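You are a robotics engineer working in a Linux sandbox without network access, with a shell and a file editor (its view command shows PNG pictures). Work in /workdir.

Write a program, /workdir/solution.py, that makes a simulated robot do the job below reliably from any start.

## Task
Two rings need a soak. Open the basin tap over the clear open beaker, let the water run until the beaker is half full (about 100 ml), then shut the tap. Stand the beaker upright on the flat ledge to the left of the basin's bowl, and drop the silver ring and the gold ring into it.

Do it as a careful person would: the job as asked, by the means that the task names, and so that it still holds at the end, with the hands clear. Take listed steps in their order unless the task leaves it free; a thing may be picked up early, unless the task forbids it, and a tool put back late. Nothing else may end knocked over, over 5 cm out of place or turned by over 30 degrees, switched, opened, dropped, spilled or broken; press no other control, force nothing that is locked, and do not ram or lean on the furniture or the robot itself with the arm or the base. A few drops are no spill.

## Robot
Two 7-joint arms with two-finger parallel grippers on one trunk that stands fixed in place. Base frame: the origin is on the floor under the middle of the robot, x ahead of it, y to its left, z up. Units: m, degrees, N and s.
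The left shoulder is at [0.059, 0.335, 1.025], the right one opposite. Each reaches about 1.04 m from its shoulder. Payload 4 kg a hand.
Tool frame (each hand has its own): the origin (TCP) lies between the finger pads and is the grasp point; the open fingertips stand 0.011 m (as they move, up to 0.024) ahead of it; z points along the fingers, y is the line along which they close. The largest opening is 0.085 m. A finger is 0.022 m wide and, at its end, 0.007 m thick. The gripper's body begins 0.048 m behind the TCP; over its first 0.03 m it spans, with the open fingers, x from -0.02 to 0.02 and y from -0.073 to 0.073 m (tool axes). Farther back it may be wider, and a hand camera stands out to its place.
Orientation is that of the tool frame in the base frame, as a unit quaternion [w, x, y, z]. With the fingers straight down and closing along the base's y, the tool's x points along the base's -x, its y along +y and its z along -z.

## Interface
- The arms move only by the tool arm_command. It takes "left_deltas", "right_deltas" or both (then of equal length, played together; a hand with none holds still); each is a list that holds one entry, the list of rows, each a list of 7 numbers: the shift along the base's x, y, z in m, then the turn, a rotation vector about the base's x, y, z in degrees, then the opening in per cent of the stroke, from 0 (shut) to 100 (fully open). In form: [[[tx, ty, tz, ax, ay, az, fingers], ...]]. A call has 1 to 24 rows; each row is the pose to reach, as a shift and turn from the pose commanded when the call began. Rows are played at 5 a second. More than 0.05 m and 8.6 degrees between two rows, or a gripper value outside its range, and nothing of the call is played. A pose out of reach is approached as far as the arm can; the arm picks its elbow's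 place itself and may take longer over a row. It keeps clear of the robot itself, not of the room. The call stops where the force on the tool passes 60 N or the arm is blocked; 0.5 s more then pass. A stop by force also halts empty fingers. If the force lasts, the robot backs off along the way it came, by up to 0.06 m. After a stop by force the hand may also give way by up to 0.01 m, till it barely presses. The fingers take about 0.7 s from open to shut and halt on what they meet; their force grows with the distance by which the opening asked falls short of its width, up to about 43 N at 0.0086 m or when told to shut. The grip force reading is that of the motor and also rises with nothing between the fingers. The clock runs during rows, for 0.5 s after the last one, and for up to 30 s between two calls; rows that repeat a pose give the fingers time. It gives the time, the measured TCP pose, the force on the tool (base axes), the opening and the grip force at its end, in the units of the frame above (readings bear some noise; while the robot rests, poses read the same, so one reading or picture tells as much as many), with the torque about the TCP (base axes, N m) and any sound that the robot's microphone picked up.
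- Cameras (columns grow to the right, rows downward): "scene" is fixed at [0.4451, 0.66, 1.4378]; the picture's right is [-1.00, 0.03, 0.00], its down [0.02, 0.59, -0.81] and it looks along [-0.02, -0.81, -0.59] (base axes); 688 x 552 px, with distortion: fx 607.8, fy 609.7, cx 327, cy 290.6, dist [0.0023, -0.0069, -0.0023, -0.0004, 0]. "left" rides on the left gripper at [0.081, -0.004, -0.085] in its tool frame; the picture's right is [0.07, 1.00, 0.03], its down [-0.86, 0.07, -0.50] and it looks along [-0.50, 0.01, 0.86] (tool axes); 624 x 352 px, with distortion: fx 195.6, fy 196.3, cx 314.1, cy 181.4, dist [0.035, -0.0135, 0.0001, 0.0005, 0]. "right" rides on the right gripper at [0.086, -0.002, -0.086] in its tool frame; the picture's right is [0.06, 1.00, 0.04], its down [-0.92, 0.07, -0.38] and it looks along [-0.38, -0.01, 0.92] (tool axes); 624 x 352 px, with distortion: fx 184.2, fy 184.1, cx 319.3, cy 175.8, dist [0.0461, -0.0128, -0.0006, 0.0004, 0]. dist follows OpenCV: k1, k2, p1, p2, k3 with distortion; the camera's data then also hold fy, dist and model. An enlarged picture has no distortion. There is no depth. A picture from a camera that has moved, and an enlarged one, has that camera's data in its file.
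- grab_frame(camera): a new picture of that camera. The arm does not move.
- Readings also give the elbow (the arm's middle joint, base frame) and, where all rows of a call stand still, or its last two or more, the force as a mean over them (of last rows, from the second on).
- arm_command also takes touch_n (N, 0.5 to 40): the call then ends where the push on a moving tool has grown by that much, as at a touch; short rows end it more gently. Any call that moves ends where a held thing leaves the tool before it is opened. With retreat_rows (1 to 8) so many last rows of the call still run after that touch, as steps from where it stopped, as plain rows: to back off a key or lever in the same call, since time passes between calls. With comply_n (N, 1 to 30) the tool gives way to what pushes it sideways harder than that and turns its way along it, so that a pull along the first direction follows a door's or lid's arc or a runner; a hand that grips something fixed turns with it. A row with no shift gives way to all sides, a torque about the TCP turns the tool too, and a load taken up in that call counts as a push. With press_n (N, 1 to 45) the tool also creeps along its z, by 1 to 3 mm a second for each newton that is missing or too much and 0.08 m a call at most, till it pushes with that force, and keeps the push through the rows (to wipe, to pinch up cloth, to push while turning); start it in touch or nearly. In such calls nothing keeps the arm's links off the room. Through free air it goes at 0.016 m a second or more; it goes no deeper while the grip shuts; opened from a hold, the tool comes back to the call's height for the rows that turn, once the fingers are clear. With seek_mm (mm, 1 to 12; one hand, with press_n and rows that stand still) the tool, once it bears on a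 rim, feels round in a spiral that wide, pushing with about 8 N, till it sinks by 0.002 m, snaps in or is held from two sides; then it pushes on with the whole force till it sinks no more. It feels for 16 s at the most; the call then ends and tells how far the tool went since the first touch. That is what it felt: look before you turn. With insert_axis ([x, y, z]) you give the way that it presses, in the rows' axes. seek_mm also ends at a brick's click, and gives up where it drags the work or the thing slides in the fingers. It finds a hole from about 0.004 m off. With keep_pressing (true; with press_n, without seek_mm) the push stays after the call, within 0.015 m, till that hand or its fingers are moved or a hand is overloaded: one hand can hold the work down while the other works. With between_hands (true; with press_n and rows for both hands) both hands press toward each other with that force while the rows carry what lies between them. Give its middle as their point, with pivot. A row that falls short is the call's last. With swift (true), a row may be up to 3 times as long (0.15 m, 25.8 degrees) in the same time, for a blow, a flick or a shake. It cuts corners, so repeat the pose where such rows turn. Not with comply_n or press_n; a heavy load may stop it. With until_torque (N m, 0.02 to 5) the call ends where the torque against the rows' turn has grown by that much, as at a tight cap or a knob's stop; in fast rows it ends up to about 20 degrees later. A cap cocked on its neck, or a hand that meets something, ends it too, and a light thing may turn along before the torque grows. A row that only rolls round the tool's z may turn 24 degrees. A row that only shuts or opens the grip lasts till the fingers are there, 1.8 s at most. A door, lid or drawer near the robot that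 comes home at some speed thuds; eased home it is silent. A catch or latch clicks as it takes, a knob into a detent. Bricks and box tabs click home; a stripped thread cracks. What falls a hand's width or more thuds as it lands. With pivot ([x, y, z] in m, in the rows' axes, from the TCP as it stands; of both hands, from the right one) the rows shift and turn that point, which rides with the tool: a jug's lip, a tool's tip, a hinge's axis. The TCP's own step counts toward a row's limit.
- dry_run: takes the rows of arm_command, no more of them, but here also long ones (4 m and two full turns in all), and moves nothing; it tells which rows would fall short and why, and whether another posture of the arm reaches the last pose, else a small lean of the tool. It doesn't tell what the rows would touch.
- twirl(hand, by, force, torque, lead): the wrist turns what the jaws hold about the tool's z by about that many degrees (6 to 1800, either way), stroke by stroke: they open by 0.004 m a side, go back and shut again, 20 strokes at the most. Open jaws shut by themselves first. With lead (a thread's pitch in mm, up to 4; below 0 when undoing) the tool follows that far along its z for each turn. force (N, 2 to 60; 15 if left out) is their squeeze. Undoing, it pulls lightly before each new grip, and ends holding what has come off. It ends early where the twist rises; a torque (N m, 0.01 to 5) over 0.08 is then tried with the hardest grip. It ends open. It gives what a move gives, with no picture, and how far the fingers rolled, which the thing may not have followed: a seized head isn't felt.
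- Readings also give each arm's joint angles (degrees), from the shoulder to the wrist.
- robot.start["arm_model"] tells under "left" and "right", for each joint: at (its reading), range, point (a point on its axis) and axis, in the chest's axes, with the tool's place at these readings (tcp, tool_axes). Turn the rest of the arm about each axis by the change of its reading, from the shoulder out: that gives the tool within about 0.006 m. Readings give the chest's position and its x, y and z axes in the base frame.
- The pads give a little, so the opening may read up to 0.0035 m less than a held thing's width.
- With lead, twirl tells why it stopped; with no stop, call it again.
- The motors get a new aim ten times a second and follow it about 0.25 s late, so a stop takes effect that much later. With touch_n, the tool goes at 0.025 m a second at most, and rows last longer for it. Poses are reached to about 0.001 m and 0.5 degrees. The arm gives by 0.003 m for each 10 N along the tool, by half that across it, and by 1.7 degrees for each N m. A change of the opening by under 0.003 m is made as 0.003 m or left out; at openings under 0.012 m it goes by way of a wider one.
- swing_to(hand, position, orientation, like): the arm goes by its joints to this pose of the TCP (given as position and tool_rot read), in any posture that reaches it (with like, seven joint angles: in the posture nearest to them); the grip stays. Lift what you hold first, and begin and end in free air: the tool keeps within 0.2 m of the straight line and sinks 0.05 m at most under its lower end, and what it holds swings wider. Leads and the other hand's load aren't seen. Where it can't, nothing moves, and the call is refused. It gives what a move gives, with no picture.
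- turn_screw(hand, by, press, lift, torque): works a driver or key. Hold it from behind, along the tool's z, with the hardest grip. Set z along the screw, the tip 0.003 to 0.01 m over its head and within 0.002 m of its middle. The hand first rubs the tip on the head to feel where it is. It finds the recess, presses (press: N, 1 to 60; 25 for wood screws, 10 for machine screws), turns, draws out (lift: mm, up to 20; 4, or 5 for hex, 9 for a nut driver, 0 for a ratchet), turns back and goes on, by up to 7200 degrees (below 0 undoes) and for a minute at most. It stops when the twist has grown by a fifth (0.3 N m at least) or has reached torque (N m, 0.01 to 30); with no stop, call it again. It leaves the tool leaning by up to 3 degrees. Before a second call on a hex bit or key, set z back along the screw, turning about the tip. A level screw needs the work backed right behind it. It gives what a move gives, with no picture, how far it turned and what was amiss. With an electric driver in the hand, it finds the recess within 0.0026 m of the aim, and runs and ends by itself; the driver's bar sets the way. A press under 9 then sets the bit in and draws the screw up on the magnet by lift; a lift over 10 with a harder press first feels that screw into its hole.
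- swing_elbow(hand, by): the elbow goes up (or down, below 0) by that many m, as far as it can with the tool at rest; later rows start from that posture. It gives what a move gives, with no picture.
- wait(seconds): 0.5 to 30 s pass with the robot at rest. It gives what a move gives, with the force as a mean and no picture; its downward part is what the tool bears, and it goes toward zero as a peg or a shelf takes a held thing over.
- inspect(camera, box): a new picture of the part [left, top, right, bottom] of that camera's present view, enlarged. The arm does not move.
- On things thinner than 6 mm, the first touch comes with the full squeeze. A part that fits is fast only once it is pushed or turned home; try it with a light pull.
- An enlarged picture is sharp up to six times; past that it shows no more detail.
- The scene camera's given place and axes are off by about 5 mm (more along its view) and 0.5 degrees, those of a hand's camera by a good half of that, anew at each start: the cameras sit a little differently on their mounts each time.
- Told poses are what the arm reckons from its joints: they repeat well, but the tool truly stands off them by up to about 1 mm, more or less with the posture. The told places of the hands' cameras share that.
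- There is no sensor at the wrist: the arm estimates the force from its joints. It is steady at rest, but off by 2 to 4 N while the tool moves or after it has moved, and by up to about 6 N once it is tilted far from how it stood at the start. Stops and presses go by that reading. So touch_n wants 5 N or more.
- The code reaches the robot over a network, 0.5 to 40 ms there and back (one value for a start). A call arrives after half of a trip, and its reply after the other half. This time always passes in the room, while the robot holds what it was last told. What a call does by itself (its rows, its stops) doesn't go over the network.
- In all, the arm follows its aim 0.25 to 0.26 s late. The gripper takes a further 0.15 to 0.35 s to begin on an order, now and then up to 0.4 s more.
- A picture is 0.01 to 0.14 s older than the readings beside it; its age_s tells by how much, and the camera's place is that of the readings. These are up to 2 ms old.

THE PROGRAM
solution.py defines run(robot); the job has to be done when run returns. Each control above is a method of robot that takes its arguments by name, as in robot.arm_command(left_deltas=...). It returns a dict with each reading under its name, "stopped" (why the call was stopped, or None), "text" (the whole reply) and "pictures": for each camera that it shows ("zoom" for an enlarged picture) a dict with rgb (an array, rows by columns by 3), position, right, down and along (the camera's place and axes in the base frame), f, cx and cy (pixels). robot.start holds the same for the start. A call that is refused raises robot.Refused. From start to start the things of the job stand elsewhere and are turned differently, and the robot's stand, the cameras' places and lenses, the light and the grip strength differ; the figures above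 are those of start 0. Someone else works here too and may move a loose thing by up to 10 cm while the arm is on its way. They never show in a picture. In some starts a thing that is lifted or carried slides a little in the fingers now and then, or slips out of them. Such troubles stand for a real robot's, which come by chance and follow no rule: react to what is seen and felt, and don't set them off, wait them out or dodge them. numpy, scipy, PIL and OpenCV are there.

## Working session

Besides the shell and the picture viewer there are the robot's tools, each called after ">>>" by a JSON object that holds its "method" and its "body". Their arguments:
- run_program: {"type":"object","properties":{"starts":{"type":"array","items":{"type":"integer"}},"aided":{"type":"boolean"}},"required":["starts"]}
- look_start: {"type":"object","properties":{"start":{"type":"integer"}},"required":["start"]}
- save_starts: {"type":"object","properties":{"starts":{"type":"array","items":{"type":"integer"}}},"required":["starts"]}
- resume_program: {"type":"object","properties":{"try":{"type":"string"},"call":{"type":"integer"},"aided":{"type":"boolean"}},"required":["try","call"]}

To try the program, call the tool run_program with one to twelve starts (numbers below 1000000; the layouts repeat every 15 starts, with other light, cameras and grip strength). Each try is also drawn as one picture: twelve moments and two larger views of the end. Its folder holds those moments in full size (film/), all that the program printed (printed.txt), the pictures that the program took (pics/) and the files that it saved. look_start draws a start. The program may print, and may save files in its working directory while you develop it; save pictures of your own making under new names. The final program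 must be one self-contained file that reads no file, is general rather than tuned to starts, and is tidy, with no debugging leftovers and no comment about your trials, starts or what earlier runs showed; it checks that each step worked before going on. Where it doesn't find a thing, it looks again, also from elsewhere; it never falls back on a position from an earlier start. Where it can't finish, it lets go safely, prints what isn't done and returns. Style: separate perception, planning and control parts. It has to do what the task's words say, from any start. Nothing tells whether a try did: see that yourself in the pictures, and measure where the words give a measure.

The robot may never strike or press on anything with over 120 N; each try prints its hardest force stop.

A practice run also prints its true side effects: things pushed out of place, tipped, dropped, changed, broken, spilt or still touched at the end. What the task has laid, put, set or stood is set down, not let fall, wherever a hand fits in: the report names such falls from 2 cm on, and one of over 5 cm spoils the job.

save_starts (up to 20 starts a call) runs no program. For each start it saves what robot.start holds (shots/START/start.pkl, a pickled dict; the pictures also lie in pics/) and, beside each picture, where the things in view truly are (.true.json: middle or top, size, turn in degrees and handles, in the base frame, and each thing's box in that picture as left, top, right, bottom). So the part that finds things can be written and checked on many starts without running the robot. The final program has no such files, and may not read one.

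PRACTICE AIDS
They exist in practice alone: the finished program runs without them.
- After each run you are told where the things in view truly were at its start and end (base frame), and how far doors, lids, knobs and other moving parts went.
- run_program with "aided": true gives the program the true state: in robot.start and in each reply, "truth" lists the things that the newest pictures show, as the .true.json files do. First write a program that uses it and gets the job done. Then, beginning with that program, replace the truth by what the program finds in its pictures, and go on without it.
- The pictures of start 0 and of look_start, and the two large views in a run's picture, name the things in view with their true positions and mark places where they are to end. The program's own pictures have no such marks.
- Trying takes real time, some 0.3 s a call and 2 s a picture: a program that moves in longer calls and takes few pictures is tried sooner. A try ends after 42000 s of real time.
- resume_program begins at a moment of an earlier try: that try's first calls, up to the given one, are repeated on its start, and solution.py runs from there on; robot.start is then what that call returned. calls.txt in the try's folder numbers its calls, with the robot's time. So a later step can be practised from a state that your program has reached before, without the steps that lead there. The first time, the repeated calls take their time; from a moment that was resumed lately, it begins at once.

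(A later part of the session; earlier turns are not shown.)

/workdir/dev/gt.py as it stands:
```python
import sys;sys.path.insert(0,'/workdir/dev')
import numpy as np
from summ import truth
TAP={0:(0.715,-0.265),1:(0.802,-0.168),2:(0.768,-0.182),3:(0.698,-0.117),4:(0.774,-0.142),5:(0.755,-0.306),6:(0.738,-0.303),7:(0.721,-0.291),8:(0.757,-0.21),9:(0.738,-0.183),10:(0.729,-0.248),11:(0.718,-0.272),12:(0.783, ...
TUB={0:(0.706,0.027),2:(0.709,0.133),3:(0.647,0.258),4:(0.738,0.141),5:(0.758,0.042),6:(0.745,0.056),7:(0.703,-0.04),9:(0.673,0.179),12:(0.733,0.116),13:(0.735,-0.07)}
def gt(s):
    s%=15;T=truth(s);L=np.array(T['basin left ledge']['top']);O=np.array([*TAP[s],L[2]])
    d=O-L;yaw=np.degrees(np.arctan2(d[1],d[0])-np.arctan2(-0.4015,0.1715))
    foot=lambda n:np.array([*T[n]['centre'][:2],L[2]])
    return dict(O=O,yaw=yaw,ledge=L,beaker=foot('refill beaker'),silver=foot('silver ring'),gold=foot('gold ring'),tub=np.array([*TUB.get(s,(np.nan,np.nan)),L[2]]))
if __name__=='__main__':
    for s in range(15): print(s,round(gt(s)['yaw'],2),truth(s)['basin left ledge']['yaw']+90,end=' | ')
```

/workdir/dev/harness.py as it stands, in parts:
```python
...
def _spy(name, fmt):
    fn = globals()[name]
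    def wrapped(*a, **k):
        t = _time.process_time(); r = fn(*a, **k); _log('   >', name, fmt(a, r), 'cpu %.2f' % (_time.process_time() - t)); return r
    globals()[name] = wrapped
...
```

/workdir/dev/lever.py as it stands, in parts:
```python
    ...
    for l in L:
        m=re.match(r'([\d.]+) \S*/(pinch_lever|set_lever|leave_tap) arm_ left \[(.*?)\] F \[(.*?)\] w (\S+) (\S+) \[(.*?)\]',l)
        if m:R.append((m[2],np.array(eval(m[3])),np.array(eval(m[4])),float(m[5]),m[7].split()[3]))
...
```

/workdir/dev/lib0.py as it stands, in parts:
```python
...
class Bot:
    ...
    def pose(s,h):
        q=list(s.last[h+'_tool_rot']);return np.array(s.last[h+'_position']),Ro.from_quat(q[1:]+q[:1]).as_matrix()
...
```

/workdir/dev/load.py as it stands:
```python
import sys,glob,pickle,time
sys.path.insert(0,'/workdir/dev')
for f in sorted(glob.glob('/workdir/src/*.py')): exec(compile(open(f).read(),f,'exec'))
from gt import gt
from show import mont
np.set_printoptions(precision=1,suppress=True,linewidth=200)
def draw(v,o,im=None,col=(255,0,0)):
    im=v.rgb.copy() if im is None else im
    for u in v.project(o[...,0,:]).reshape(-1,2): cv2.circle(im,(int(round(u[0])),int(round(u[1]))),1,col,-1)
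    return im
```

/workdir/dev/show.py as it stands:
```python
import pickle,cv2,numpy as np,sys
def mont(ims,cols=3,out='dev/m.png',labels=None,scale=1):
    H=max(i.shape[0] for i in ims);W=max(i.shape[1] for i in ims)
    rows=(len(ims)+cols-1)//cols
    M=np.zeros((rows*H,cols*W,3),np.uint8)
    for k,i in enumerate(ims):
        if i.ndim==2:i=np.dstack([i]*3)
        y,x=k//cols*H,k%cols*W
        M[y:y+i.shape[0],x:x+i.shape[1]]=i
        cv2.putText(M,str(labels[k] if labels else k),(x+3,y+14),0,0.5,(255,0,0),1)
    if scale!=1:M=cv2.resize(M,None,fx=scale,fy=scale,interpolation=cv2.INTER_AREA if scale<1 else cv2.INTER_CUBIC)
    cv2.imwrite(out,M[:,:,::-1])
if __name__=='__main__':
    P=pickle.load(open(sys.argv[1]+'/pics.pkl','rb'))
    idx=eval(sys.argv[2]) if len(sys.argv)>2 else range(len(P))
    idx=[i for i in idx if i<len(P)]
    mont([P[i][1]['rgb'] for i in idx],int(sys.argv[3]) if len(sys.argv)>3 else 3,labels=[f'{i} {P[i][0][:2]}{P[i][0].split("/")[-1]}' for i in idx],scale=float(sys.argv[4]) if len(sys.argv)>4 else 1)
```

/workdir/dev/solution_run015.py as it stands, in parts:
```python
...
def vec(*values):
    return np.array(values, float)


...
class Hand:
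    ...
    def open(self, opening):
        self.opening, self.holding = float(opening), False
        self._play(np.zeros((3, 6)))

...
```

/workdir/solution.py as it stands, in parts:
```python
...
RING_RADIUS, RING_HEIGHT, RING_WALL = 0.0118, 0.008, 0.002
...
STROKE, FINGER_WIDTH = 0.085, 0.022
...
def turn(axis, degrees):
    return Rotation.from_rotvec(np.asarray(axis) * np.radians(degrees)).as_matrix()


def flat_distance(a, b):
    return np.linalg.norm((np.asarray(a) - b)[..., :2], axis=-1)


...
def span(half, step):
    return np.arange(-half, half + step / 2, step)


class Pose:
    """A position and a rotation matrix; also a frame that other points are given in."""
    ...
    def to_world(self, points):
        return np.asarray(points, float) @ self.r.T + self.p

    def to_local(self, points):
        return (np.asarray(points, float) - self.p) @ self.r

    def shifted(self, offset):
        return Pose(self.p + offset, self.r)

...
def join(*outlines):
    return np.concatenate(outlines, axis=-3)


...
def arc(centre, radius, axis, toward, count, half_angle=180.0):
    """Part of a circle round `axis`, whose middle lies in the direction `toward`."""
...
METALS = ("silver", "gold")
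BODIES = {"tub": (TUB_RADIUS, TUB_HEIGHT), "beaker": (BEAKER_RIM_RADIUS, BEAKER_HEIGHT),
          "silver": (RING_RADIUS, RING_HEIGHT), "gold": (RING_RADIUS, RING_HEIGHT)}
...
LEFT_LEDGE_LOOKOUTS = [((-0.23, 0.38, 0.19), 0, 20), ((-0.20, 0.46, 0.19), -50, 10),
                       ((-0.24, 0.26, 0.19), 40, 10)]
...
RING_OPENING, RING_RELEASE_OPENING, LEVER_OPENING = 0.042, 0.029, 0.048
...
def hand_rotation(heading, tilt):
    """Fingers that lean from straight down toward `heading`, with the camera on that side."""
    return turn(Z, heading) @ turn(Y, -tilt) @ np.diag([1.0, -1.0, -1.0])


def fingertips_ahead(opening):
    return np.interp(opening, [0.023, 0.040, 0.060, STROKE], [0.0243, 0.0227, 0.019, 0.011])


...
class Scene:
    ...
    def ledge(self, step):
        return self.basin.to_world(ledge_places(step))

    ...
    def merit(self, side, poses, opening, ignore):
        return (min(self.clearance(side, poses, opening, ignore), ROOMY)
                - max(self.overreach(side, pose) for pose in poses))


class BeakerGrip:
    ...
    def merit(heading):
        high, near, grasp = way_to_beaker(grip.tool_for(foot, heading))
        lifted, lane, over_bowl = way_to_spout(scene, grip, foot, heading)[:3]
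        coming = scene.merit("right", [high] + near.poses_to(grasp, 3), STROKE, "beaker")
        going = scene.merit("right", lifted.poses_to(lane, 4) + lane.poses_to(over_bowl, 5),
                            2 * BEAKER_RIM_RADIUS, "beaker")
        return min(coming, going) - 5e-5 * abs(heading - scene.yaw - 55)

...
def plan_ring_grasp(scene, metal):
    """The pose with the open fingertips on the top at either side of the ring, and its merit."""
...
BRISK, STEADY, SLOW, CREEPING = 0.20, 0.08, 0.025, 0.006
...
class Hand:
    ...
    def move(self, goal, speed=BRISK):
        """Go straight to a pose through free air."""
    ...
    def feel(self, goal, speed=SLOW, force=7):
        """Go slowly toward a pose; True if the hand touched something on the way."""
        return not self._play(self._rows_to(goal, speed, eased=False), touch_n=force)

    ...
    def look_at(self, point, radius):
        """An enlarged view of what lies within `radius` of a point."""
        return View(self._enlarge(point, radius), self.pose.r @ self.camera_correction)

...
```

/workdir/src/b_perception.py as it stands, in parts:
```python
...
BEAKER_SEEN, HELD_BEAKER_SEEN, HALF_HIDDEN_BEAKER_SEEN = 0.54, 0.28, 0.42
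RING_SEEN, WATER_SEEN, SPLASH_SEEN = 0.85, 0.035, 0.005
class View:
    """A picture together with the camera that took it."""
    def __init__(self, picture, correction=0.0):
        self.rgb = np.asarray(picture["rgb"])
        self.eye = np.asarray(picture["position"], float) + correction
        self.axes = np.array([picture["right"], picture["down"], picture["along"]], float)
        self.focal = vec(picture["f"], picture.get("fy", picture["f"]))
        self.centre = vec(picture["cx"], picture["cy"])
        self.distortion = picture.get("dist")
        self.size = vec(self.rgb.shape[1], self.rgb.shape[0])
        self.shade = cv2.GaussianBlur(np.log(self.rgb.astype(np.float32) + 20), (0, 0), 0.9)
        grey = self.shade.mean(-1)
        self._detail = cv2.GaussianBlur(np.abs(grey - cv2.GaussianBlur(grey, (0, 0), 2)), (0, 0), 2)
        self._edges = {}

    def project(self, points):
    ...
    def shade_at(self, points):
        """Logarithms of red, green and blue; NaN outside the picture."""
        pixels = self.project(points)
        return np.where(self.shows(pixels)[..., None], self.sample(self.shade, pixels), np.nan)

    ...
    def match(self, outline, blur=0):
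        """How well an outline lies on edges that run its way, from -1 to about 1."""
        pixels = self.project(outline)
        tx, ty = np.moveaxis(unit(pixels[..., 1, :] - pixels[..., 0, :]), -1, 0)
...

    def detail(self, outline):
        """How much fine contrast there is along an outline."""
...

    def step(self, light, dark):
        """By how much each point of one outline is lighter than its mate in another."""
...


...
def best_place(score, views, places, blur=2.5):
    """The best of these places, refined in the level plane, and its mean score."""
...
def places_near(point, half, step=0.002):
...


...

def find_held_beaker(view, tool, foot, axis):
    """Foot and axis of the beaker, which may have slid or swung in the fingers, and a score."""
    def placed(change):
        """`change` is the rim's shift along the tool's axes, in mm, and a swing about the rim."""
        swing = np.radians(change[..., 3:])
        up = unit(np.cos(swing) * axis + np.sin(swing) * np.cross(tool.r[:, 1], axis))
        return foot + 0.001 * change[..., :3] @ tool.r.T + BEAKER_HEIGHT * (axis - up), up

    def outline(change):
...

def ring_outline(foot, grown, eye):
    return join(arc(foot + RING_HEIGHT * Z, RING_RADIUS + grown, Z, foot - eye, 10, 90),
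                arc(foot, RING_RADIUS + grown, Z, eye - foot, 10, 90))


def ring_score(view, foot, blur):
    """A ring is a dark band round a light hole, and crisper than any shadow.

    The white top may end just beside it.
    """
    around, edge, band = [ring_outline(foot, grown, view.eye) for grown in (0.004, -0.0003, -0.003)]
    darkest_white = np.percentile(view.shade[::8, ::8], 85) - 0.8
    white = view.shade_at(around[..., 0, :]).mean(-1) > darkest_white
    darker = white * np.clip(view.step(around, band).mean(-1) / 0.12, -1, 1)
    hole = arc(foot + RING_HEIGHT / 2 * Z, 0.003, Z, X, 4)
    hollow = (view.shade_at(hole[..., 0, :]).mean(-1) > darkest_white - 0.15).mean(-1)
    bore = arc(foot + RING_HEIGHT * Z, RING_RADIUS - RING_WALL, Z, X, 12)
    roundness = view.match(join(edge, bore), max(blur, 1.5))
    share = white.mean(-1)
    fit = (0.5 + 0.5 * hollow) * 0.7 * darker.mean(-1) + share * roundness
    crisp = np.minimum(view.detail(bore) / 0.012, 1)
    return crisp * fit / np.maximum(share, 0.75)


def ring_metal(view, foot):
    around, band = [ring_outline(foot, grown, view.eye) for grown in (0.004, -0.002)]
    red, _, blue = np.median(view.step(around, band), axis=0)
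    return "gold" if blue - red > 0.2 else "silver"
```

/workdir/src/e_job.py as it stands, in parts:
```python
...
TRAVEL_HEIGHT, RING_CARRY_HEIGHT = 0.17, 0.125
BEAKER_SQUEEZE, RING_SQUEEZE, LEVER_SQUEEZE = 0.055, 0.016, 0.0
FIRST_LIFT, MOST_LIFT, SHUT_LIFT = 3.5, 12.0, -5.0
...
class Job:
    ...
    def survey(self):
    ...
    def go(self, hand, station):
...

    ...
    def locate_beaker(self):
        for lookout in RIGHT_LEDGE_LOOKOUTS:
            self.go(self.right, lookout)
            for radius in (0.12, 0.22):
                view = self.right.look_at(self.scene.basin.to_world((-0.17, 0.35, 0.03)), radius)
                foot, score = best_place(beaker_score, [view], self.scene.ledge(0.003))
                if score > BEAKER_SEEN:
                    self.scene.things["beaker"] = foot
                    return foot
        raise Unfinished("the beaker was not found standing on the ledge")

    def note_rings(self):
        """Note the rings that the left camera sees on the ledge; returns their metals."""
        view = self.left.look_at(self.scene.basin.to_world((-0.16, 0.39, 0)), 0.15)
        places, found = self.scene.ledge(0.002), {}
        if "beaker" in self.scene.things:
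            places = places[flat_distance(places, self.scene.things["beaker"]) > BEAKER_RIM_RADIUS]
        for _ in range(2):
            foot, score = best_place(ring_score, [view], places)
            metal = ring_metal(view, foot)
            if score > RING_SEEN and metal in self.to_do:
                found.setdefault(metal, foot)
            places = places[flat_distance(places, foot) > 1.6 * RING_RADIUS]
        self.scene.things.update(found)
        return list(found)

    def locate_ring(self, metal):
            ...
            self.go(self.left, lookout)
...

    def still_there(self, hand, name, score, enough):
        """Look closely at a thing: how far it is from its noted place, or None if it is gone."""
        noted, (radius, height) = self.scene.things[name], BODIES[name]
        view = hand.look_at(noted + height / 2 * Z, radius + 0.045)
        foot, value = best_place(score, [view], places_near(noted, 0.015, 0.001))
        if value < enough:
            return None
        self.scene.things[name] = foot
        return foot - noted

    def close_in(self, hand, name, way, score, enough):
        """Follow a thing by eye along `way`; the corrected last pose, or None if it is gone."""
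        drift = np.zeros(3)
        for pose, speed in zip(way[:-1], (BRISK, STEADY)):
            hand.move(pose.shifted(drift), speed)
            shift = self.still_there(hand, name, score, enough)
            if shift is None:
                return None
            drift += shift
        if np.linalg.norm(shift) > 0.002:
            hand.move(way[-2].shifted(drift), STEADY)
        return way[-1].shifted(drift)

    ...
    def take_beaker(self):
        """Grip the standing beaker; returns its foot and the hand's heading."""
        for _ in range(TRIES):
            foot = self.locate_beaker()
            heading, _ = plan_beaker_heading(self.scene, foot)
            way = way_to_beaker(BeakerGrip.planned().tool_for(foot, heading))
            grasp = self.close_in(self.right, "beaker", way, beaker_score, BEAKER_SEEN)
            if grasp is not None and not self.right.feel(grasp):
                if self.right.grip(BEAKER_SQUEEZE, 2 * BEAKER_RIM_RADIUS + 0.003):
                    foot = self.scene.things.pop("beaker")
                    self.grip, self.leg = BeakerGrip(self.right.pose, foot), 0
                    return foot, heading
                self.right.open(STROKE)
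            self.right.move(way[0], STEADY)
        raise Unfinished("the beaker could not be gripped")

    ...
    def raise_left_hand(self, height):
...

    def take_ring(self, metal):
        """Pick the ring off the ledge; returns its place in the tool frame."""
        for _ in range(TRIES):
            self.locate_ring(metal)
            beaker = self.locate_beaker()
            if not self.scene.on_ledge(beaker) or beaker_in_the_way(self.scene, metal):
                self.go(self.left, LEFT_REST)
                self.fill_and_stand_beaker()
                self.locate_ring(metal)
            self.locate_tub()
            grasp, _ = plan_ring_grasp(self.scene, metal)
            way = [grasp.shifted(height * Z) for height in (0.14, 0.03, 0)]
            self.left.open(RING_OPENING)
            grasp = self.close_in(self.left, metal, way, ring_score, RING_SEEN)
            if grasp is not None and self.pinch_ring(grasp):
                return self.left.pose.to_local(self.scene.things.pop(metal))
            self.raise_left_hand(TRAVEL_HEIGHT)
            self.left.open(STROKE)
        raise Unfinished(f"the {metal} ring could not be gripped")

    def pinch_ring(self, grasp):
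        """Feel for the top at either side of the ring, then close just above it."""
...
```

View /workdir/dev/m2.png

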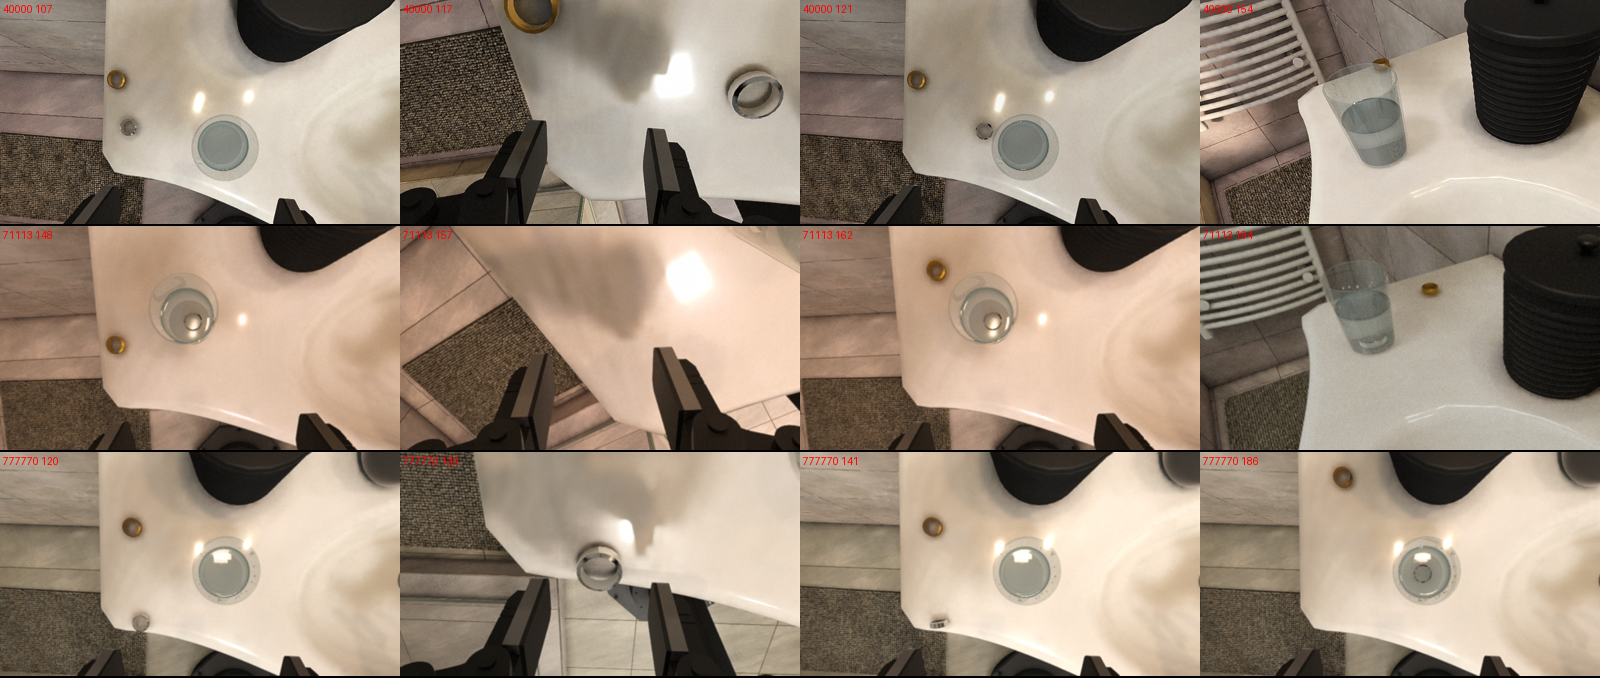

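View /workdir/runs/017_start777770/film.png

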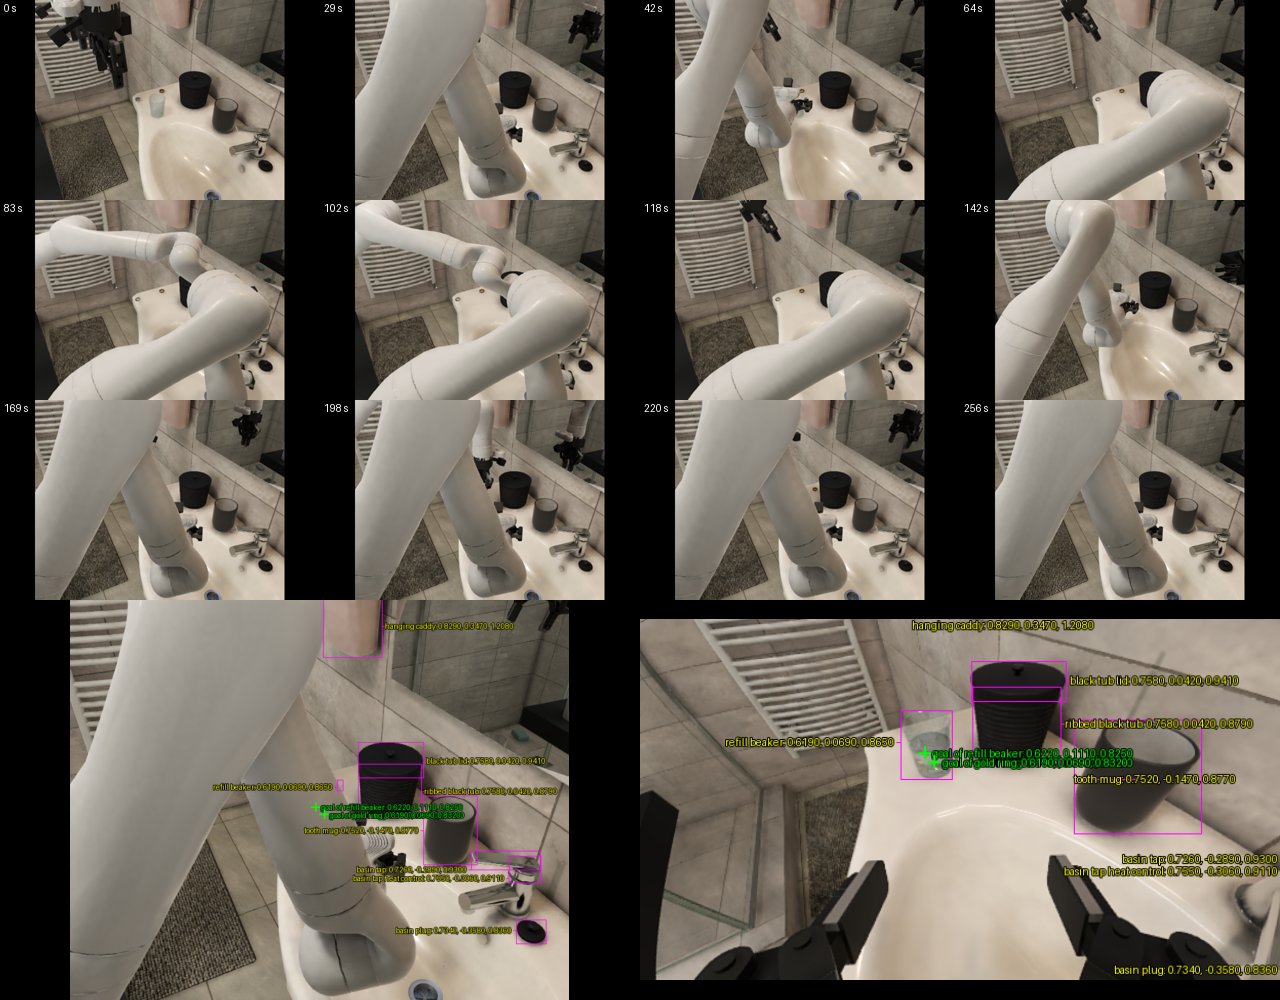

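```bash
cd /workdir && cat > dev/fp4.py <<'E'
exec(open('/workdir/dev/load.py').read())
import json
def V(p):
    j=json.load(open(p+'.json'));j['rgb']=cv2.imread(p+'.png')[...,::-1].copy();return View(j)
d='/workdir/runs/017_start777770/pics/';ims=[]
for n in ('141','149','151'):
    v=V(d+n+'_zoom');f,s=best_place(ring_score,[v],places_near(vec(.558,.183,.825),.025,.001));print(n,f*1000,s)
    u=v.project(f);h=int(.035*v.focal[0]/np.linalg.norm(f-v.eye))
    ims.append(cv2.resize(cv2.getRectSubPix(draw(v,ring_outline(f,0,v.eye)),(2*h,2*h),(float(u[0]),float(u[1]))),(260,260)))
mont(ims,3,labels=['a','b','c'],scale=1)
E
python dev/fp4.py; cat dev/build.sh; ls dev src; cat dev/harness*.py 2>/dev/null | head -120
```

```text
141 [559.5 184.1 825. ] 1.1795087254426113
149 [558.4 182.4 825. ] 0.953549403388366
151 [554.3 184.6 825. ] 0.9237486083126901
cd /workdir; cat src/*.py > solution.py; [ "$1" = final ] || cat dev/harness.py >> solution.py; python -m py_compile solution.py && wc -l solution.py
dev:
an.py
bench.py
build.sh
cal.pkl
cam.py
core.py
f1.py
f2.py
f2b.py
f3.py
fault.py
fp.py
fp2.pkl
fp2.py
fp2_old.pkl
fp3.py
fp4.py
gt.py
harness.py
held.py
held2.py
held3.py
held4.py
held_ref.py
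held_show.py
k2.py
kin.py
last.py
lever.py
lever2.py
lg.sh
lib0.py
load.py
m.png
m2.png
m3.png
marg.py
mont.py
moves.py
o1.txt
pp.py
rect.py
s2.py
seq.py
show.py
slide.py
slide2.py
solution_run015.py
summ.py
summ.txt
t1.py
t2.py
t3.py
t4.py
t5.py
t6.py
t7.py
tri.py
v.py
verify.py
vol.py
wl.sh

src:
0_head.py
a_geometry.py
b_perception.py
c_planning.py
d_control.py
e_job.py


# ---- practice harness
import pickle as _pk, traceback as _tb, sys as _sys, time as _time
np.set_printoptions(precision=4, suppress=True, linewidth=200)
_LOG, _PICS, _STATE = [], [], {}
def _log(*a): _LOG.append(' '.join(str(x) for x in a))
def _where():
    f = _sys._getframe(2); n = []
    while f:
        if isinstance(f.f_locals.get('self'), Job): n.append(f.f_code.co_name); _STATE['job'] = f.f_locals['self']
        f = f.f_back
    return '/'.join(n[::-1])
class _Spy:
    def __init__(s, r): s._r = r; s.start = r.start; s.Refused = r.Refused
    def __getattr__(s, name):
        fn = getattr(s._r, name)
        def call(**k):
            w = _where()
            try: r = fn(**k)
            except s.Refused as e:
                _log('REFUSED', name, w, e); raise
            h = k.get('hand') or k.get('camera') or ('left' if 'left_deltas' in k else 'right')
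            if h == 'scene': h = 'left'
            extra = [l for l in r['text'].split('\n') if l and not l.startswith(('left_', 'right_', 'chest', 'time', 'left joints', 'right joints'))]
            if name in ('inspect', 'grab_frame'):
                p = dict(list(r['pictures'].values())[0]); H = getattr(_STATE['job'], h)
                p['tool'] = (H.pose.p, H.pose.r); p['width'] = H.width; p['truth'] = r.get('truth'); p['time'] = r.get('time_s')
                j = _STATE['job']; p['corr'] = p['tool'][1] @ getattr(j, h).camera_correction
                if j.scene: p['things'] = dict(j.scene.things); p['basin'] = j.scene.parameters
                if j.grip: p['grip'] = (j.grip.foot, j.grip.axis)
                _log(r.get('time_s'), w, 'PIC', len(_PICS), h); _PICS.append((h[0] + ' ' + w, p))
            else:
                _log(r['time_s'], w, name[:4], h, r[h + '_position'], 'F', r.get(h + '_mean force') or r[h + '_ft_force'], 'w', r[h + '_gripper_width'], r[h + '_grasp_force'],
                     np.round(r[h + '_joint angles']).astype(int), ('LF', r['left_mean force']) if name == 'wait' else '', r['stopped'] or '', extra or '')
            return r
        return call
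def _spy(name, fmt):
    fn = globals()[name]
    def wrapped(*a, **k):
        t = _time.process_time(); r = fn(*a, **k); _log('   >', name, fmt(a, r), 'cpu %.2f' % (_time.process_time() - t)); return r
    globals()[name] = wrapped
_r3 = lambda r: [np.round(x, 4) if not isinstance(x, Pose) else (np.round(x.p, 4), np.round(x.r[:, 0], 2)) for x in r] if isinstance(r, tuple) else r
_s3 = lambda a, r: ' '.join(map(str, _r3(r))) if isinstance(r, tuple) else r
_spy('best_place', lambda a, r: a[0].__name__ + ' ' + _s3(a, r))
for _n in ('find_basin', 'find_tap', 'camera_correction', 'find_held_beaker', 'water_seen', 'ring_metal', 'plan_beaker_place', 'water_changed'):
    if _n in globals(): _spy(_n, _s3)
_lwr = Job.let_water_run
def _let(self):
    self.right.wait(2); return _lwr(self)
Job.let_water_run = _let
_real_run = run
def run(robot):
    try: _real_run(_Spy(robot))
    except Exception: print(_tb.format_exc()[-700:])
    finally:
        _pk.dump(_PICS, open('pics.pkl', 'wb')); open('log.txt', 'w').write('\n'.join(_LOG) + '\n')
        print('water', round(_STATE['job'].water, 1), 'pics', len(_PICS))
```

View /workdir/dev/m.png

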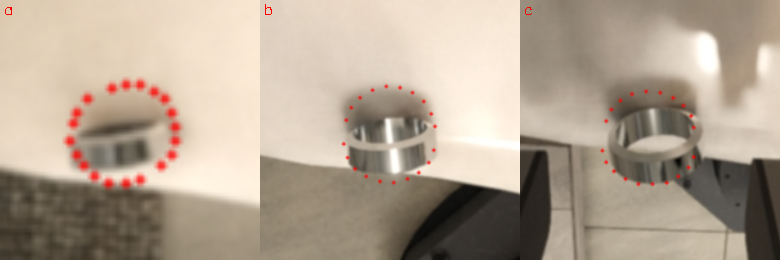

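```bash
cd /workdir && cp solution.py dev/solution_run017.py && rm -rf dev/src017 && cp -r src dev/src017 && python - <<'E'
import glob
def rep(f,a,b):
    s=open(f).read();assert s.count(a)==1,(f,a,s.count(a));open(f,'w').write(s.replace(a,b))
P,J='src/b_perception.py','src/e_job.py'
s=open(P).read()
a=s.index('def ring_outline');b=s.index('def ring_metal')
s=s[:a]+'''def lying_ring_outline(foot, grown, eye):
    return join(arc(foot + RING_HEIGHT * Z, RING_RADIUS + grown, Z, foot - eye, 10, 90),
                arc(foot, RING_RADIUS + grown, Z, eye - foot, 10, 90))


def standing_ring_outline(foot, heading, grown, eye):
    middle, axis = foot + RING_RADIUS * Z, turn(Z, heading) @ X
    half = np.sign((eye - middle) @ axis)[..., None] * (RING_HEIGHT / 2 + grown) * axis
    return join(arc(middle + half, RING_RADIUS + grown, axis, middle - eye, 10, 90),
                arc(middle - half, RING_RADIUS + grown, axis, eye - middle, 10, 90))


def band_score(view, around, band, edges, blur, weight=0.7):
    """How well a band is darker than the white top around it, and crisper than any shadow.

    The white top may end just beside it.
    """
    white = view.shade_at(around[..., 0, :]).mean(-1) > view.darkest_white
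    darker = white * np.clip(view.step(around, band).mean(-1) / 0.12, -1, 1)
    share = white.mean(-1)
    fit = weight * darker.mean(-1) + share * view.match(edges, max(blur, 1.5))
    return np.minimum(view.detail(edges) / 0.012, 1) * fit / np.maximum(share, 0.75)


def lying_ring_score(view, foot, blur):
    around, edge, band = [lying_ring_outline(foot, grown, view.eye)
                          for grown in (0.004, -0.0003, -0.003)]
    bore = arc(foot + RING_HEIGHT * Z, RING_RADIUS - RING_WALL, Z, X, 12)
    hole = arc(foot + RING_HEIGHT / 2 * Z, 0.003, Z, X, 4)
    hollow = (view.shade_at(hole[..., 0, :]).mean(-1) > view.darkest_white - 0.15).mean(-1)
    return band_score(view, around, band, join(edge, bore), blur, 0.35 + 0.35 * hollow)


def standing_ring_score(view, foot, blur):
    def score(heading):
        around, edge, band = [standing_ring_outline(foot, heading, grown, view.eye)
                              for grown in (0.003, -0.0003, -0.002)]
        return band_score(view, around, band, edge, blur)

    return np.max([score(heading) for heading in range(0, 180, 12)], axis=0)


def find_ring(view, places):
    """The likeliest foot for a ring, and a score. After a fall it may stand on its edge."""
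    lying = best_place(lying_ring_score, [view], places)
    standing = best_place(standing_ring_score, [view], places_near(lying[0], 0.016))
    return max(lying, standing, key=lambda fit: fit[1])


'''+s[b:].replace('[ring_outline(','[lying_ring_outline(')
open(P,'w').write(s)
rep(P,'''        grey = self.shade.mean(-1)
''','''        self.darkest_white = np.percentile(self.shade[::8, ::8], 85) - 0.8
        grey = self.shade.mean(-1)
''')
rep(P,'''def find_held_beaker(''','''def find_beaker(view, places):
    return best_place(beaker_score, [view], places)


def find_held_beaker(''')
rep(J,'best_place(beaker_score, [view], self.scene.ledge(0.003))','find_beaker(view, self.scene.ledge(0.003))')
rep(J,'best_place(ring_score, [view], places)','find_ring(view, places)')
rep(J,'def still_there(self, hand, name, score, enough)','def still_there(self, hand, name, find, enough)')
rep(J,'''foot, value = best_place(score, [view], places_near(noted, 0.015, 0.001))
        if value < enough''','''foot, score = find(view, places_near(noted, 0.015, 0.001))
        if score < enough''')
rep(J,'def close_in(self, hand, name, way, score, enough)','def close_in(self, hand, name, way, find, enough)')
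rep(J,'self.still_there(hand, name, score, enough)','self.still_there(hand, name, find, enough)')
rep(J,'way, beaker_score, BEAKER_SEEN','way, find_beaker, BEAKER_SEEN')
rep(J,'way, ring_score, RING_SEEN','way, find_ring, RING_SEEN')
rep(J,'= 0.055, 0.016, 0.0','= 0.055, 0.0, 0.0')
E
cat > dev/edge.py <<'E'

# ---- practice only: stand the rings on edge and pick them again
_spy('find_ring', _s3)
_TRIALS = []
def _do(self):
    rng = np.random.default_rng(int(abs(self.left.pose.p[0]) * 1e6))
    self.survey(); self.locate_beaker(); L, S = self.left, self.scene
    def spot(metal):
        for _ in range(500):
            f = S.basin.to_world(vec(rng.uniform(-0.225, -0.12), rng.uniform(0.36, 0.50), 0))
            if all(flat_distance(f, o) > BODIES[n][0] + (0.05 if n in METALS else 0.085) for n, o in S.things.items() if n != metal): break
        return f
    def put(metal, middle_in_hand, tilt, headings):
        best = None
        for _ in range(40):
            f = spot(metal); r = hand_rotation(S.yaw + rng.uniform(*headings), tilt)
            p = Pose(f + RING_RADIUS * Z - r @ middle_in_hand, r)
            m = S.merit('left', [p, p.shifted(0.05 * Z), p.shifted(0.14 * Z)], RING_OPENING, metal)
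            if best is None or m > best[0]: best = m, p, f
            if m > 0.012: break
        m, p, f = best
        L.move(p.shifted(0.14 * Z)); L.move(p.shifted(0.008 * Z), STEADY); L.feel(p.shifted(-0.008 * Z), CREEPING, 6)
        L.move(L.pose.shifted(0.002 * Z), SLOW); L.open(L.width + 0.005); L.open(RING_OPENING)
        L.move(L.pose.shifted(0.04 * Z), SLOW); self.raise_left_hand(TRAVEL_HEIGHT); L.open(STROKE)
        return f
    for metal in METALS:
        try:
            self.locate_ring(metal)
            def g(h):
                r = hand_rotation(S.yaw + h, -35)
                return Pose(S.things[metal] + 0.001 * Z - r @ vec(0.009, 0, fingertips_ahead(RING_OPENING)), r)
            grasp = max(map(g, span(90, 15)), key=lambda p: S.merit('left', [p, p.shifted(0.14 * Z)], RING_OPENING, metal))
            L.open(RING_OPENING)
            grasp = self.close_in(L, metal, [grasp.shifted(h * Z) for h in (0.14, 0.03, 0)], lambda v, p: best_place(lying_ring_score, [v], p), RING_SEEN)
            assert self.pinch_ring(grasp)
            mid = L.pose.to_local(S.things.pop(metal) + 0.004 * Z) * vec(1, 0, 1)
            self.raise_left_hand(TRAVEL_HEIGHT)
            f = put(metal, mid, 55, (-50, 10))
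            for k in range(7):
                n0 = len(_PICS)
                for lookout in LEFT_LEDGE_LOOKOUTS[::-1]:
                    self.go(L, lookout); self.note_rings()
                try: foot = self.take_ring(metal); ok = True
                except Unfinished as e:
                    ok = str(e)[-22:]; S.things[metal] = f; grasp = plan_ring_grasp(S, metal)[0]; L.open(RING_OPENING)
                    for h in (0.14, 0.03): L.move(grasp.shifted(h * Z)); L.look_at(f + 0.004 * Z, 0.057)
                    assert self.pinch_ring(grasp); foot = L.pose.to_local(S.things.pop(metal))
                _TRIALS.append((metal, n0, len(_PICS), f))
                print(metal[0], ok, len(_PICS) - n0, 'w%.0f' % (L.width * 1000), end='; ')
                mid = (foot + RING_RADIUS * Z @ L.pose.r) * vec(1, 0, 1)
                self.raise_left_hand(TRAVEL_HEIGHT)
                f = put(metal, mid, 0, (-80, 80))
            S.things[metal] = f
        except (Slipped, AssertionError, AttributeError) as e:
            print('lost', repr(e)); self.raise_left_hand(TRAVEL_HEIGHT); L.open(STROKE)
        finally: _pk.dump(_TRIALS, open('trials.pkl', 'wb'))
    self.to_do.clear()
Job.do = _do
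E
sed -i 's/f,s=best_place(ring_score,\[v\],places_near(vec(.558,.183,.825),.025,.001));print(n,f\*1000,s)/t=time.time();f,s=find_ring(v,places_near(vec(.558,.183,.825),.025,.001));print(n,f*1000,s,time.time()-t)/; s/ring_outline(f,0/lying_ring_outline(f,0/' dev/fp4.py; python dev/fp4.py
sh dev/build.sh && cat dev/edge.py >> solution.py && python -m py_compile solution.py
```

```text
141 [559.1 180.2 825. ] 1.183543121719725 0.4991793632507324
149 [566.  184.4 825. ] 1.3221120195807219 0.675177812576294
151 [566.2 183.2 825. ] 1.0315780961115772 0.6098811626434326
1353 solution.py
```

>>> {"method": "run_program", "body": {"starts": [60,62,64,69], "aided": true}}

```text
start 60: the program ran to its end; ended at 65 s after 37 calls; force stops 0; side effects: silver ring is still touched; picture: runs/018_start60/film.png
truly, at the start (base frame, m): refill beaker middle [0.551, 0.053, 0.867], turned 6.0 degrees; basin left ledge top [0.569, 0.147, 0.827], turned -94.0 degrees; silver ring middle [0.521, 0.214, 0.831], turned -87.0 degrees; gold ring middle [0.565, 0.174, 0.831], turned -87.0 degrees; basin tap middle [0.685, -0.249, 0.932], turned to -0.0 degrees (shut 0.0, open 28.0); basin tap heat control middle [0.715, -0.265, 0.913], turned to -24.0 degrees (shut -45.0, open 45.0); black tub lid middle [0.706, 0.027, 0.943], turned -94.0 degrees; tooth mug middle [0.73, -0.159, 0.88], turned -111.0 degrees; soap dispenser pump middle [0.649, -0.463, 0.989], slid to -0.0 (shut 0.0, open 0.013); hanging caddy middle [0.77, 0.389, 1.21], turned -94.0 degrees; ribbed black tub middle [0.706, 0.027, 0.881], turned -94.0 degrees; basin plug middle [0.698, -0.322, 0.838], turned -51.0 degrees
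truly, at the end (base frame, m): refill beaker middle [0.551, 0.053, 0.867], turned 6.0 degrees; basin left ledge top [0.569, 0.147, 0.827], turned -94.0 degrees; silver ring middle [0.524, 0.215, 0.972], turned -86.0 degrees; gold ring middle [0.565, 0.174, 0.831], turned -87.0 degrees; basin tap middle [0.685, -0.249, 0.932], turned to -0.0 degrees (shut 0.0, open 28.0); tooth mug middle [0.73, -0.159, 0.88], turned -111.0 degrees; black tub lid middle [0.706, 0.027, 0.943], turned -94.0 degrees; basin tap heat control middle [0.715, -0.265, 0.913], turned to -24.0 degrees (shut -45.0, open 45.0); ribbed black tub middle [0.706, 0.027, 0.881], turned -94.0 degrees; basin plug middle [0.698, -0.322, 0.838], turned -51.0 degrees; hanging caddy middle [0.77, 0.389, 1.21], turned -94.0 degrees; soap dispenser pump middle [0.649, -0.463, 0.989], slid to -0.0 (shut 0.0, open 0.013); soap dispenser middle [0.648, -0.475, 0.898], turned 175.0 degrees
truly, parts that move: basin tap turns from 0 (shut) to 28 (open) degrees: -0 at the start, -0 to -0 on the way, -0 at the end; basin tap heat control turns from -45 (shut) to 45 (open) degrees: -24 at the start, -24 to -24 on the way, -24 at the end; soap dispenser pump slides from 0 (shut) to 13 (open) mm: -0 at the start, -0 to -0 on the way, -0 at the end
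Stopping, because the left hand cannot get to where it is needed.
While letting go: the left hand cannot get to where it is needed.
Not done: half-filling the beaker.
Not done: standing the beaker on the ledge.
Not done: dropping in the silver ring.
Not done: dropping in the gold ring.
water 0.0 pics 12

start 62: the program ran to its end; ended at 379 s after 182 calls; force stops 0; side effects: none; picture: runs/018_start62/film.png
truly, at the start (base frame, m): refill beaker middle [0.591, 0.173, 0.876], turned 178.0 degrees; basin left ledge top [0.549, 0.197, 0.836], turned -83.0 degrees; silver ring middle [0.494, 0.201, 0.84], turned 78.0 degrees; gold ring middle [0.594, 0.285, 0.84], turned -93.0 degrees; hanging caddy middle [0.701, 0.472, 1.219], turned -83.0 degrees; black tub lid middle [0.709, 0.133, 0.952], turned -92.0 degrees; basin tap middle [0.735, -0.172, 0.941], turned to -0.0 degrees (shut 0.0, open 28.0); ribbed black tub middle [0.709, 0.133, 0.89], turned -92.0 degrees
truly, at the end (base frame, m): refill beaker middle [0.591, 0.173, 0.876], turned 178.0 degrees; basin left ledge top [0.549, 0.197, 0.836], turned -83.0 degrees; silver ring middle [0.491, 0.191, 0.84], turned 77.0 degrees; gold ring middle [0.502, 0.256, 0.847], turned 7.0 degrees; basin tap middle [0.735, -0.172, 0.941], turned to -0.0 degrees (shut 0.0, open 28.0); tooth mug middle [0.739, -0.063, 0.888], turned -63.0 degrees; black tub lid middle [0.709, 0.133, 0.952], turned -92.0 degrees; basin tap heat control middle [0.768, -0.182, 0.922], turned to -24.0 degrees (shut -45.0, open 45.0); ribbed black tub middle [0.709, 0.133, 0.89], turned -92.0 degrees; basin plug middle [0.767, -0.239, 0.847], turned -56.0 degrees; hanging caddy middle [0.701, 0.472, 1.219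], turned -83.0 degrees; soap dispenser pump middle [0.796, -0.32, 0.998], slid to -0.0 (shut 0.0, open 0.013); soap dispenser middle [0.798, -0.331, 0.906], turned -165.0 degrees
truly, parts that move: basin tap turns from 0 (shut) to 28 (open) degrees: -0 at the start, -0 to -0 on the way, -0 at the end; basin tap heat control turns from -45 (shut) to 45 (open) degrees: -24 at the start, -24 to -24 on the way, -24 at the end; soap dispenser pump slides from 0 (shut) to 13 (open) mm: -0 at the start, -0 to -0 on the way, -0 at the end
lost AssertionError()
g not found on the ledge 8 w8; g True 9 w8; g not found on the ledge 8 w23; g not found on the ledge 8 w8; Stopping, because the left hand cannot get to where it is needed.
Not done: half-filling the beaker.
Not done: standing the beaker on the ledge.
Not done: dropping in the silver ring.
Not done: dropping in the gold ring.
water 0.0 pics 48

start 64: the program ran to its end; ended at 874 s after 488 calls; force stops 0; side effects: silver ring on the floor; picture: runs/018_start64/film.png
truly, at the start (base frame, m): refill beaker middle [0.615, 0.176, 0.869], turned 51.0 degrees; basin left ledge top [0.577, 0.248, 0.829], turned -86.0 degrees; silver ring middle [0.555, 0.35, 0.833], turned 16.0 degrees; gold ring middle [0.65, 0.287, 0.833], turned 57.0 degrees; basin tap middle [0.742, -0.13, 0.934], turned to -0.0 degrees (shut 0.0, open 28.0); black tub lid middle [0.738, 0.141, 0.945], turned -114.0 degrees
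truly, at the end (base frame, m): 
truly, parts that move: basin tap turns from 0 (shut) to 28 (open) degrees: -0 at the start, -0 to 3 on the way, -0 at the end; basin tap heat control turns from -45 (shut) to 45 (open) degrees: -24 at the start, -24.2 to -24 on the way, -24.2 at the end; soap dispenser pump slides from 0 (shut) to 13 (open) mm: -0 at the start, -0 to -0 on the way, -0 at the end
s True 65 w21; lost Slipped('the left hand lost its hold')
g True 9 w22; g True 9 w22; g True 9 w24; g True 9 w23; g True 9 w23; g True 9 w24; g True 15 w23; water 100.8 pics 149

start 69: the program ran to its end; ended at 170 s after 85 calls; force stops 0; side effects: none; picture: runs/018_start69/film.png
truly, at the start (base frame, m): refill beaker middle [0.52, 0.127, 0.861], turned 21.0 degrees; basin left ledge top [0.523, 0.198, 0.821], turned -84.0 degrees; silver ring middle [0.473, 0.285, 0.825], turned -167.0 degrees; gold ring middle [0.526, 0.248, 0.825], turned -135.0 degrees; black tub lid middle [0.673, 0.179, 0.937], turned -39.0 degrees; ribbed black tub middle [0.673, 0.179, 0.875], turned -39.0 degrees; hanging caddy middle [0.68, 0.471, 1.204], turned -84.0 degrees; basin tap middle [0.705, -0.173, 0.926], turned to -0.0 degrees (shut 0.0, open 28.0)
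truly, at the end (base frame, m): refill beaker middle [0.52, 0.127, 0.861], turned 21.0 degrees; basin left ledge top [0.523, 0.198, 0.821], turned -84.0 degrees; silver ring middle [0.454, 0.292, 0.825], turned -10.0 degrees; gold ring middle [0.526, 0.25, 0.832], turned -89.0 degrees; black tub lid middle [0.673, 0.179, 0.937], turned -39.0 degrees; ribbed black tub middle [0.673, 0.179, 0.875], turned -39.0 degrees; basin tap middle [0.705, -0.173, 0.926], turned to -0.0 degrees (shut 0.0, open 28.0); tooth mug middle [0.739, -0.091, 0.873], turned -29.0 degrees; basin tap heat control middle [0.738, -0.183, 0.907], turned to -24.0 degrees (shut -45.0, open 45.0); basin plug middle [0.74, -0.252, 0.832], turned -48.0 degrees
truly, parts that move: basin tap turns from 0 (shut) to 28 (open) degrees: -0 at the start, -0 to -0 on the way, -0 at the end; basin tap heat control turns from -45 (shut) to 45 (open) degrees: -24 at the start, -24 to -24 on the way, -24 at the end; soap dispenser pump slides from 0 (shut) to 13 (open) mm: -0 at the start, -0 to -0 on the way, -0 at the end
s True 9 w8; lost Slipped('the left hand lost its hold')
lost Slipped('the left hand lost its hold')
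water 0.0 pics 24
```

```bash
cd /workdir && cp dev/solution_run017.py solution.py && cmp solution.py runs/017_start1003/solution.py && echo restored
short() { sed -E 's/\[ *-?[0-9]+( +-?[0-9]+){6}\]//; s/cpu [0-9.]+//; s/arm_ left//' | cut -c1-210; }
echo == 69; grep -v "best_place" runs/018_start69/log.txt | tail -42 | short
```

```text
restored
== 69
   > find_ring [0.5647 0.2978 0.8219] 1.1549 
   > ring_metal silver 
112.2 _do/take_ring/locate_beaker/go arm_ right [0.4865, -0.0872, 0.9421] F [0.8, 2.9, -1.3] w 0.0852 0.0    
None _do/take_ring/locate_beaker PIC 16 right
None _do/take_ring/locate_tub PIC 17 left
None _do/take_ring/locate_tub PIC 18 right
114.7 _do/take_ring  [0.4707, 0.1721, 1.0121] F [-0.32, -0.19, -0.69] w 0.0425 0.2    
120.0 _do/take_ring/close_in  [0.5606, 0.2922, 0.987] F [0.4, -0.1, 0.3] w 0.0425 0.2    
121.1 _do/take_ring/close_in  [0.5634, 0.2963, 0.9858] F [-0.8, -1.0, 1.3] w 0.0425 0.1    
None _do/take_ring/close_in/still_there PIC 19 left
   > find_ring [0.5656 0.2962 0.8219] 1.1571 
124.4 _do/take_ring/close_in  [0.5646, 0.2945, 0.8763] F [0.5, 0.5, 0.2] w 0.0425 0.0    
None _do/take_ring/close_in/still_there PIC 20 left
   > find_ring [0.5611 0.2912 0.8219] 1.1641 
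125.8 _do/take_ring/close_in  [0.5602, 0.2894, 0.8769] F [0.4, 0.3, 1.0] w 0.0425 0.0    
126.7 _do/take_ring/pinch_ring  [0.5595, 0.2902, 0.8575] F [0.4, -1.1, 0.4] w 0.0425 0.0    
130.3 _do/take_ring/pinch_ring  [0.5602, 0.2894, 0.8453] F [0.4, 0.4, 0.9] w 0.0427 0.1   stopped in row 15 (left hand): the force on the tool changed by as much as was asked; the commanded pose now lies on the
131.0 _do/take_ring/pinch_ring  [0.5592, 0.2897, 0.8479] F [0.5, -0.4, 0.1] w 0.0425 0.2    
132.7 _do/take_ring/pinch_ring  [0.5595, 0.2896, 0.8481] F [0.5, -0.41, 0.02] w 0.0079 21.1    
135.8 _do/raise_left_hand  [0.5599, 0.2898, 0.9855] F [-0.7, -0.5, 0.2] w 0.0 15.9   stopped in row 14 (left hand): the held thing left the tool; the commanded pose is now the measured one ['heard: thud', 'stop
136.5 _do/raise_left_hand  [0.5595, 0.2897, 0.9919] F [0.2, -1.7, -1.2] w 0.0 16.1    
138.4 _do  [0.5596, 0.2896, 0.9923] F [0.3, -1.54, -1.3] w 0.0852 0.0    
143.8 _do/locate_ring/go  [0.475, 0.1786, 1.0106] F [0.3, 0.8, -0.9] w 0.0852 0.0    
145.1 _do/locate_ring/go  [0.4711, 0.1726, 1.0113] F [0.4, 0.1, 0.5] w 0.0852 0.3    
None _do/locate_ring/note_rings PIC 21 left
   > find_ring [0.5268 0.2478 0.8219] 1.4553 
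   > ring_metal gold 
   > find_ring [0.4571 0.2897 0.8219] 1.1885 
   > ring_metal silver 
149.0 _do  [0.4711, 0.1726, 1.0112] F [0.45, 0.02, 0.47] w 0.042 0.1    
153.7 _do/close_in  [0.5258, 0.2531, 0.9865] F [-1.8, 0.3, -0.6] w 0.042 0.0    
None _do/close_in/still_there PIC 22 left
156.5 _do/close_in  [0.5257, 0.2531, 0.8761] F [-1.3, 0.0, -0.5] w 0.042 0.0    
None _do/close_in/still_there PIC 23 left
157.4 _do/close_in  [0.5252, 0.2571, 0.8762] F [-2.1, -1.1, -0.7] w 0.042 0.0    
158.3 _do/pinch_ring  [0.525, 0.2566, 0.8583] F [-1.6, -0.6, -0.1] w 0.042 0.1    
161.9 _do/pinch_ring  [0.5254, 0.2568, 0.8453] F [-1.0, 0.1, 0.5] w 0.042 0.1   stopped in row 15 (left hand): the force on the tool changed by as much as was asked; the commanded pose now lies on the row's lin
162.6 _do/pinch_ring  [0.5251, 0.2569, 0.8487] F [-1.3, -0.6, 0.2] w 0.042 0.0    
164.1 _do/pinch_ring  [0.5253, 0.257, 0.8495] F [-1.22, 0.06, 2.24] w 0.0223 21.5    
166.0 _do/raise_left_hand  [0.525, 0.2571, 0.9241] F [-2.6, 0.2, 0.9] w 0.0 15.6   stopped in row 8 (left hand): the held thing left the tool; the commanded pose is now the measured one ['stopped in row 8 (left
168.0 _do/raise_left_hand  [0.525, 0.2576, 0.9924] F [-2.3, -0.2, -0.6] w 0.0 16.9    
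170.1 _do  [0.5249, 0.2574, 0.9924] F [-2.26, -0.17, -0.5] w 0.0852 0.1    
```

```bash
cd /workdir && short() { sed -E 's/\[ *-?[0-9]+( +-?[0-9]+){6}\]//; s/cpu [0-9.]+//; s/arm_ left//' | cut -c1-210; }
echo == 64; n=$(grep -v best_place runs/018_start64/log.txt | grep -n "take_ring/pinch_ring" | awk -F: '{print $1}' | head -40 | tr '\n' ' '); echo $n; grep -v best_place runs/018_start64/log.txt | grep -n -i "left the\|leaves\|slip\|thud" | short | head; echo == 62;  grep -v best_place runs/018_start62/log.txt | grep -A4 "locate_ring/note_rings PIC" | sed -n 13,30p | short
```

```text
== 64
108 109 110 111 112 278 279 280 281 282 306 307 308 309 310 333 334 335 336 403 404 405 406 453 454 455 456 503 504 505 506 552 553 554 555 602 603 604 605 652
338:377.9 _do/put  [0.5796, 0.3222, 0.9956] F [0.7, 1.6, 0.2] w 0.0 27.9   stopped in row 24 (left hand): the held thing left the tool; the commanded pose is now the measured one ['heard: thud', 'stopped in row
339:378.6 _do/raise_left_hand  [0.5796, 0.3227, 0.9966] F [0.5, 1.3, -0.3] w 0.0 27.7    ['heard: thud, thud']
340:380.5 _do  [0.5794, 0.3219, 0.9969] F [0.5, 1.62, -0.09] w 0.0851 0.1    ['heard: thud, thud']
== 62
None _do/take_ring/locate_ring/note_rings PIC 18 left
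   > find_ring [0.4938 0.192  0.8362] 1.3573 
   > ring_metal silver 
   > find_ring [0.5373 0.2832 0.8362] 1.1903 
   > ring_metal silver 
--
None _do/take_ring/locate_ring/note_rings PIC 19 left
   > find_ring [0.4938 0.192  0.8362] 1.437 
   > ring_metal silver 
   > find_ring [0.5386 0.2845 0.8362] 1.1043 
   > ring_metal silver 
--
None _do/take_ring/locate_ring/note_rings PIC 20 left
   > find_ring [0.494  0.1893 0.8362] 1.2662 
   > ring_metal silver 
   > find_ring [0.5372 0.2813 0.8362] 1.3513 
   > ring_metal silver 
--
```

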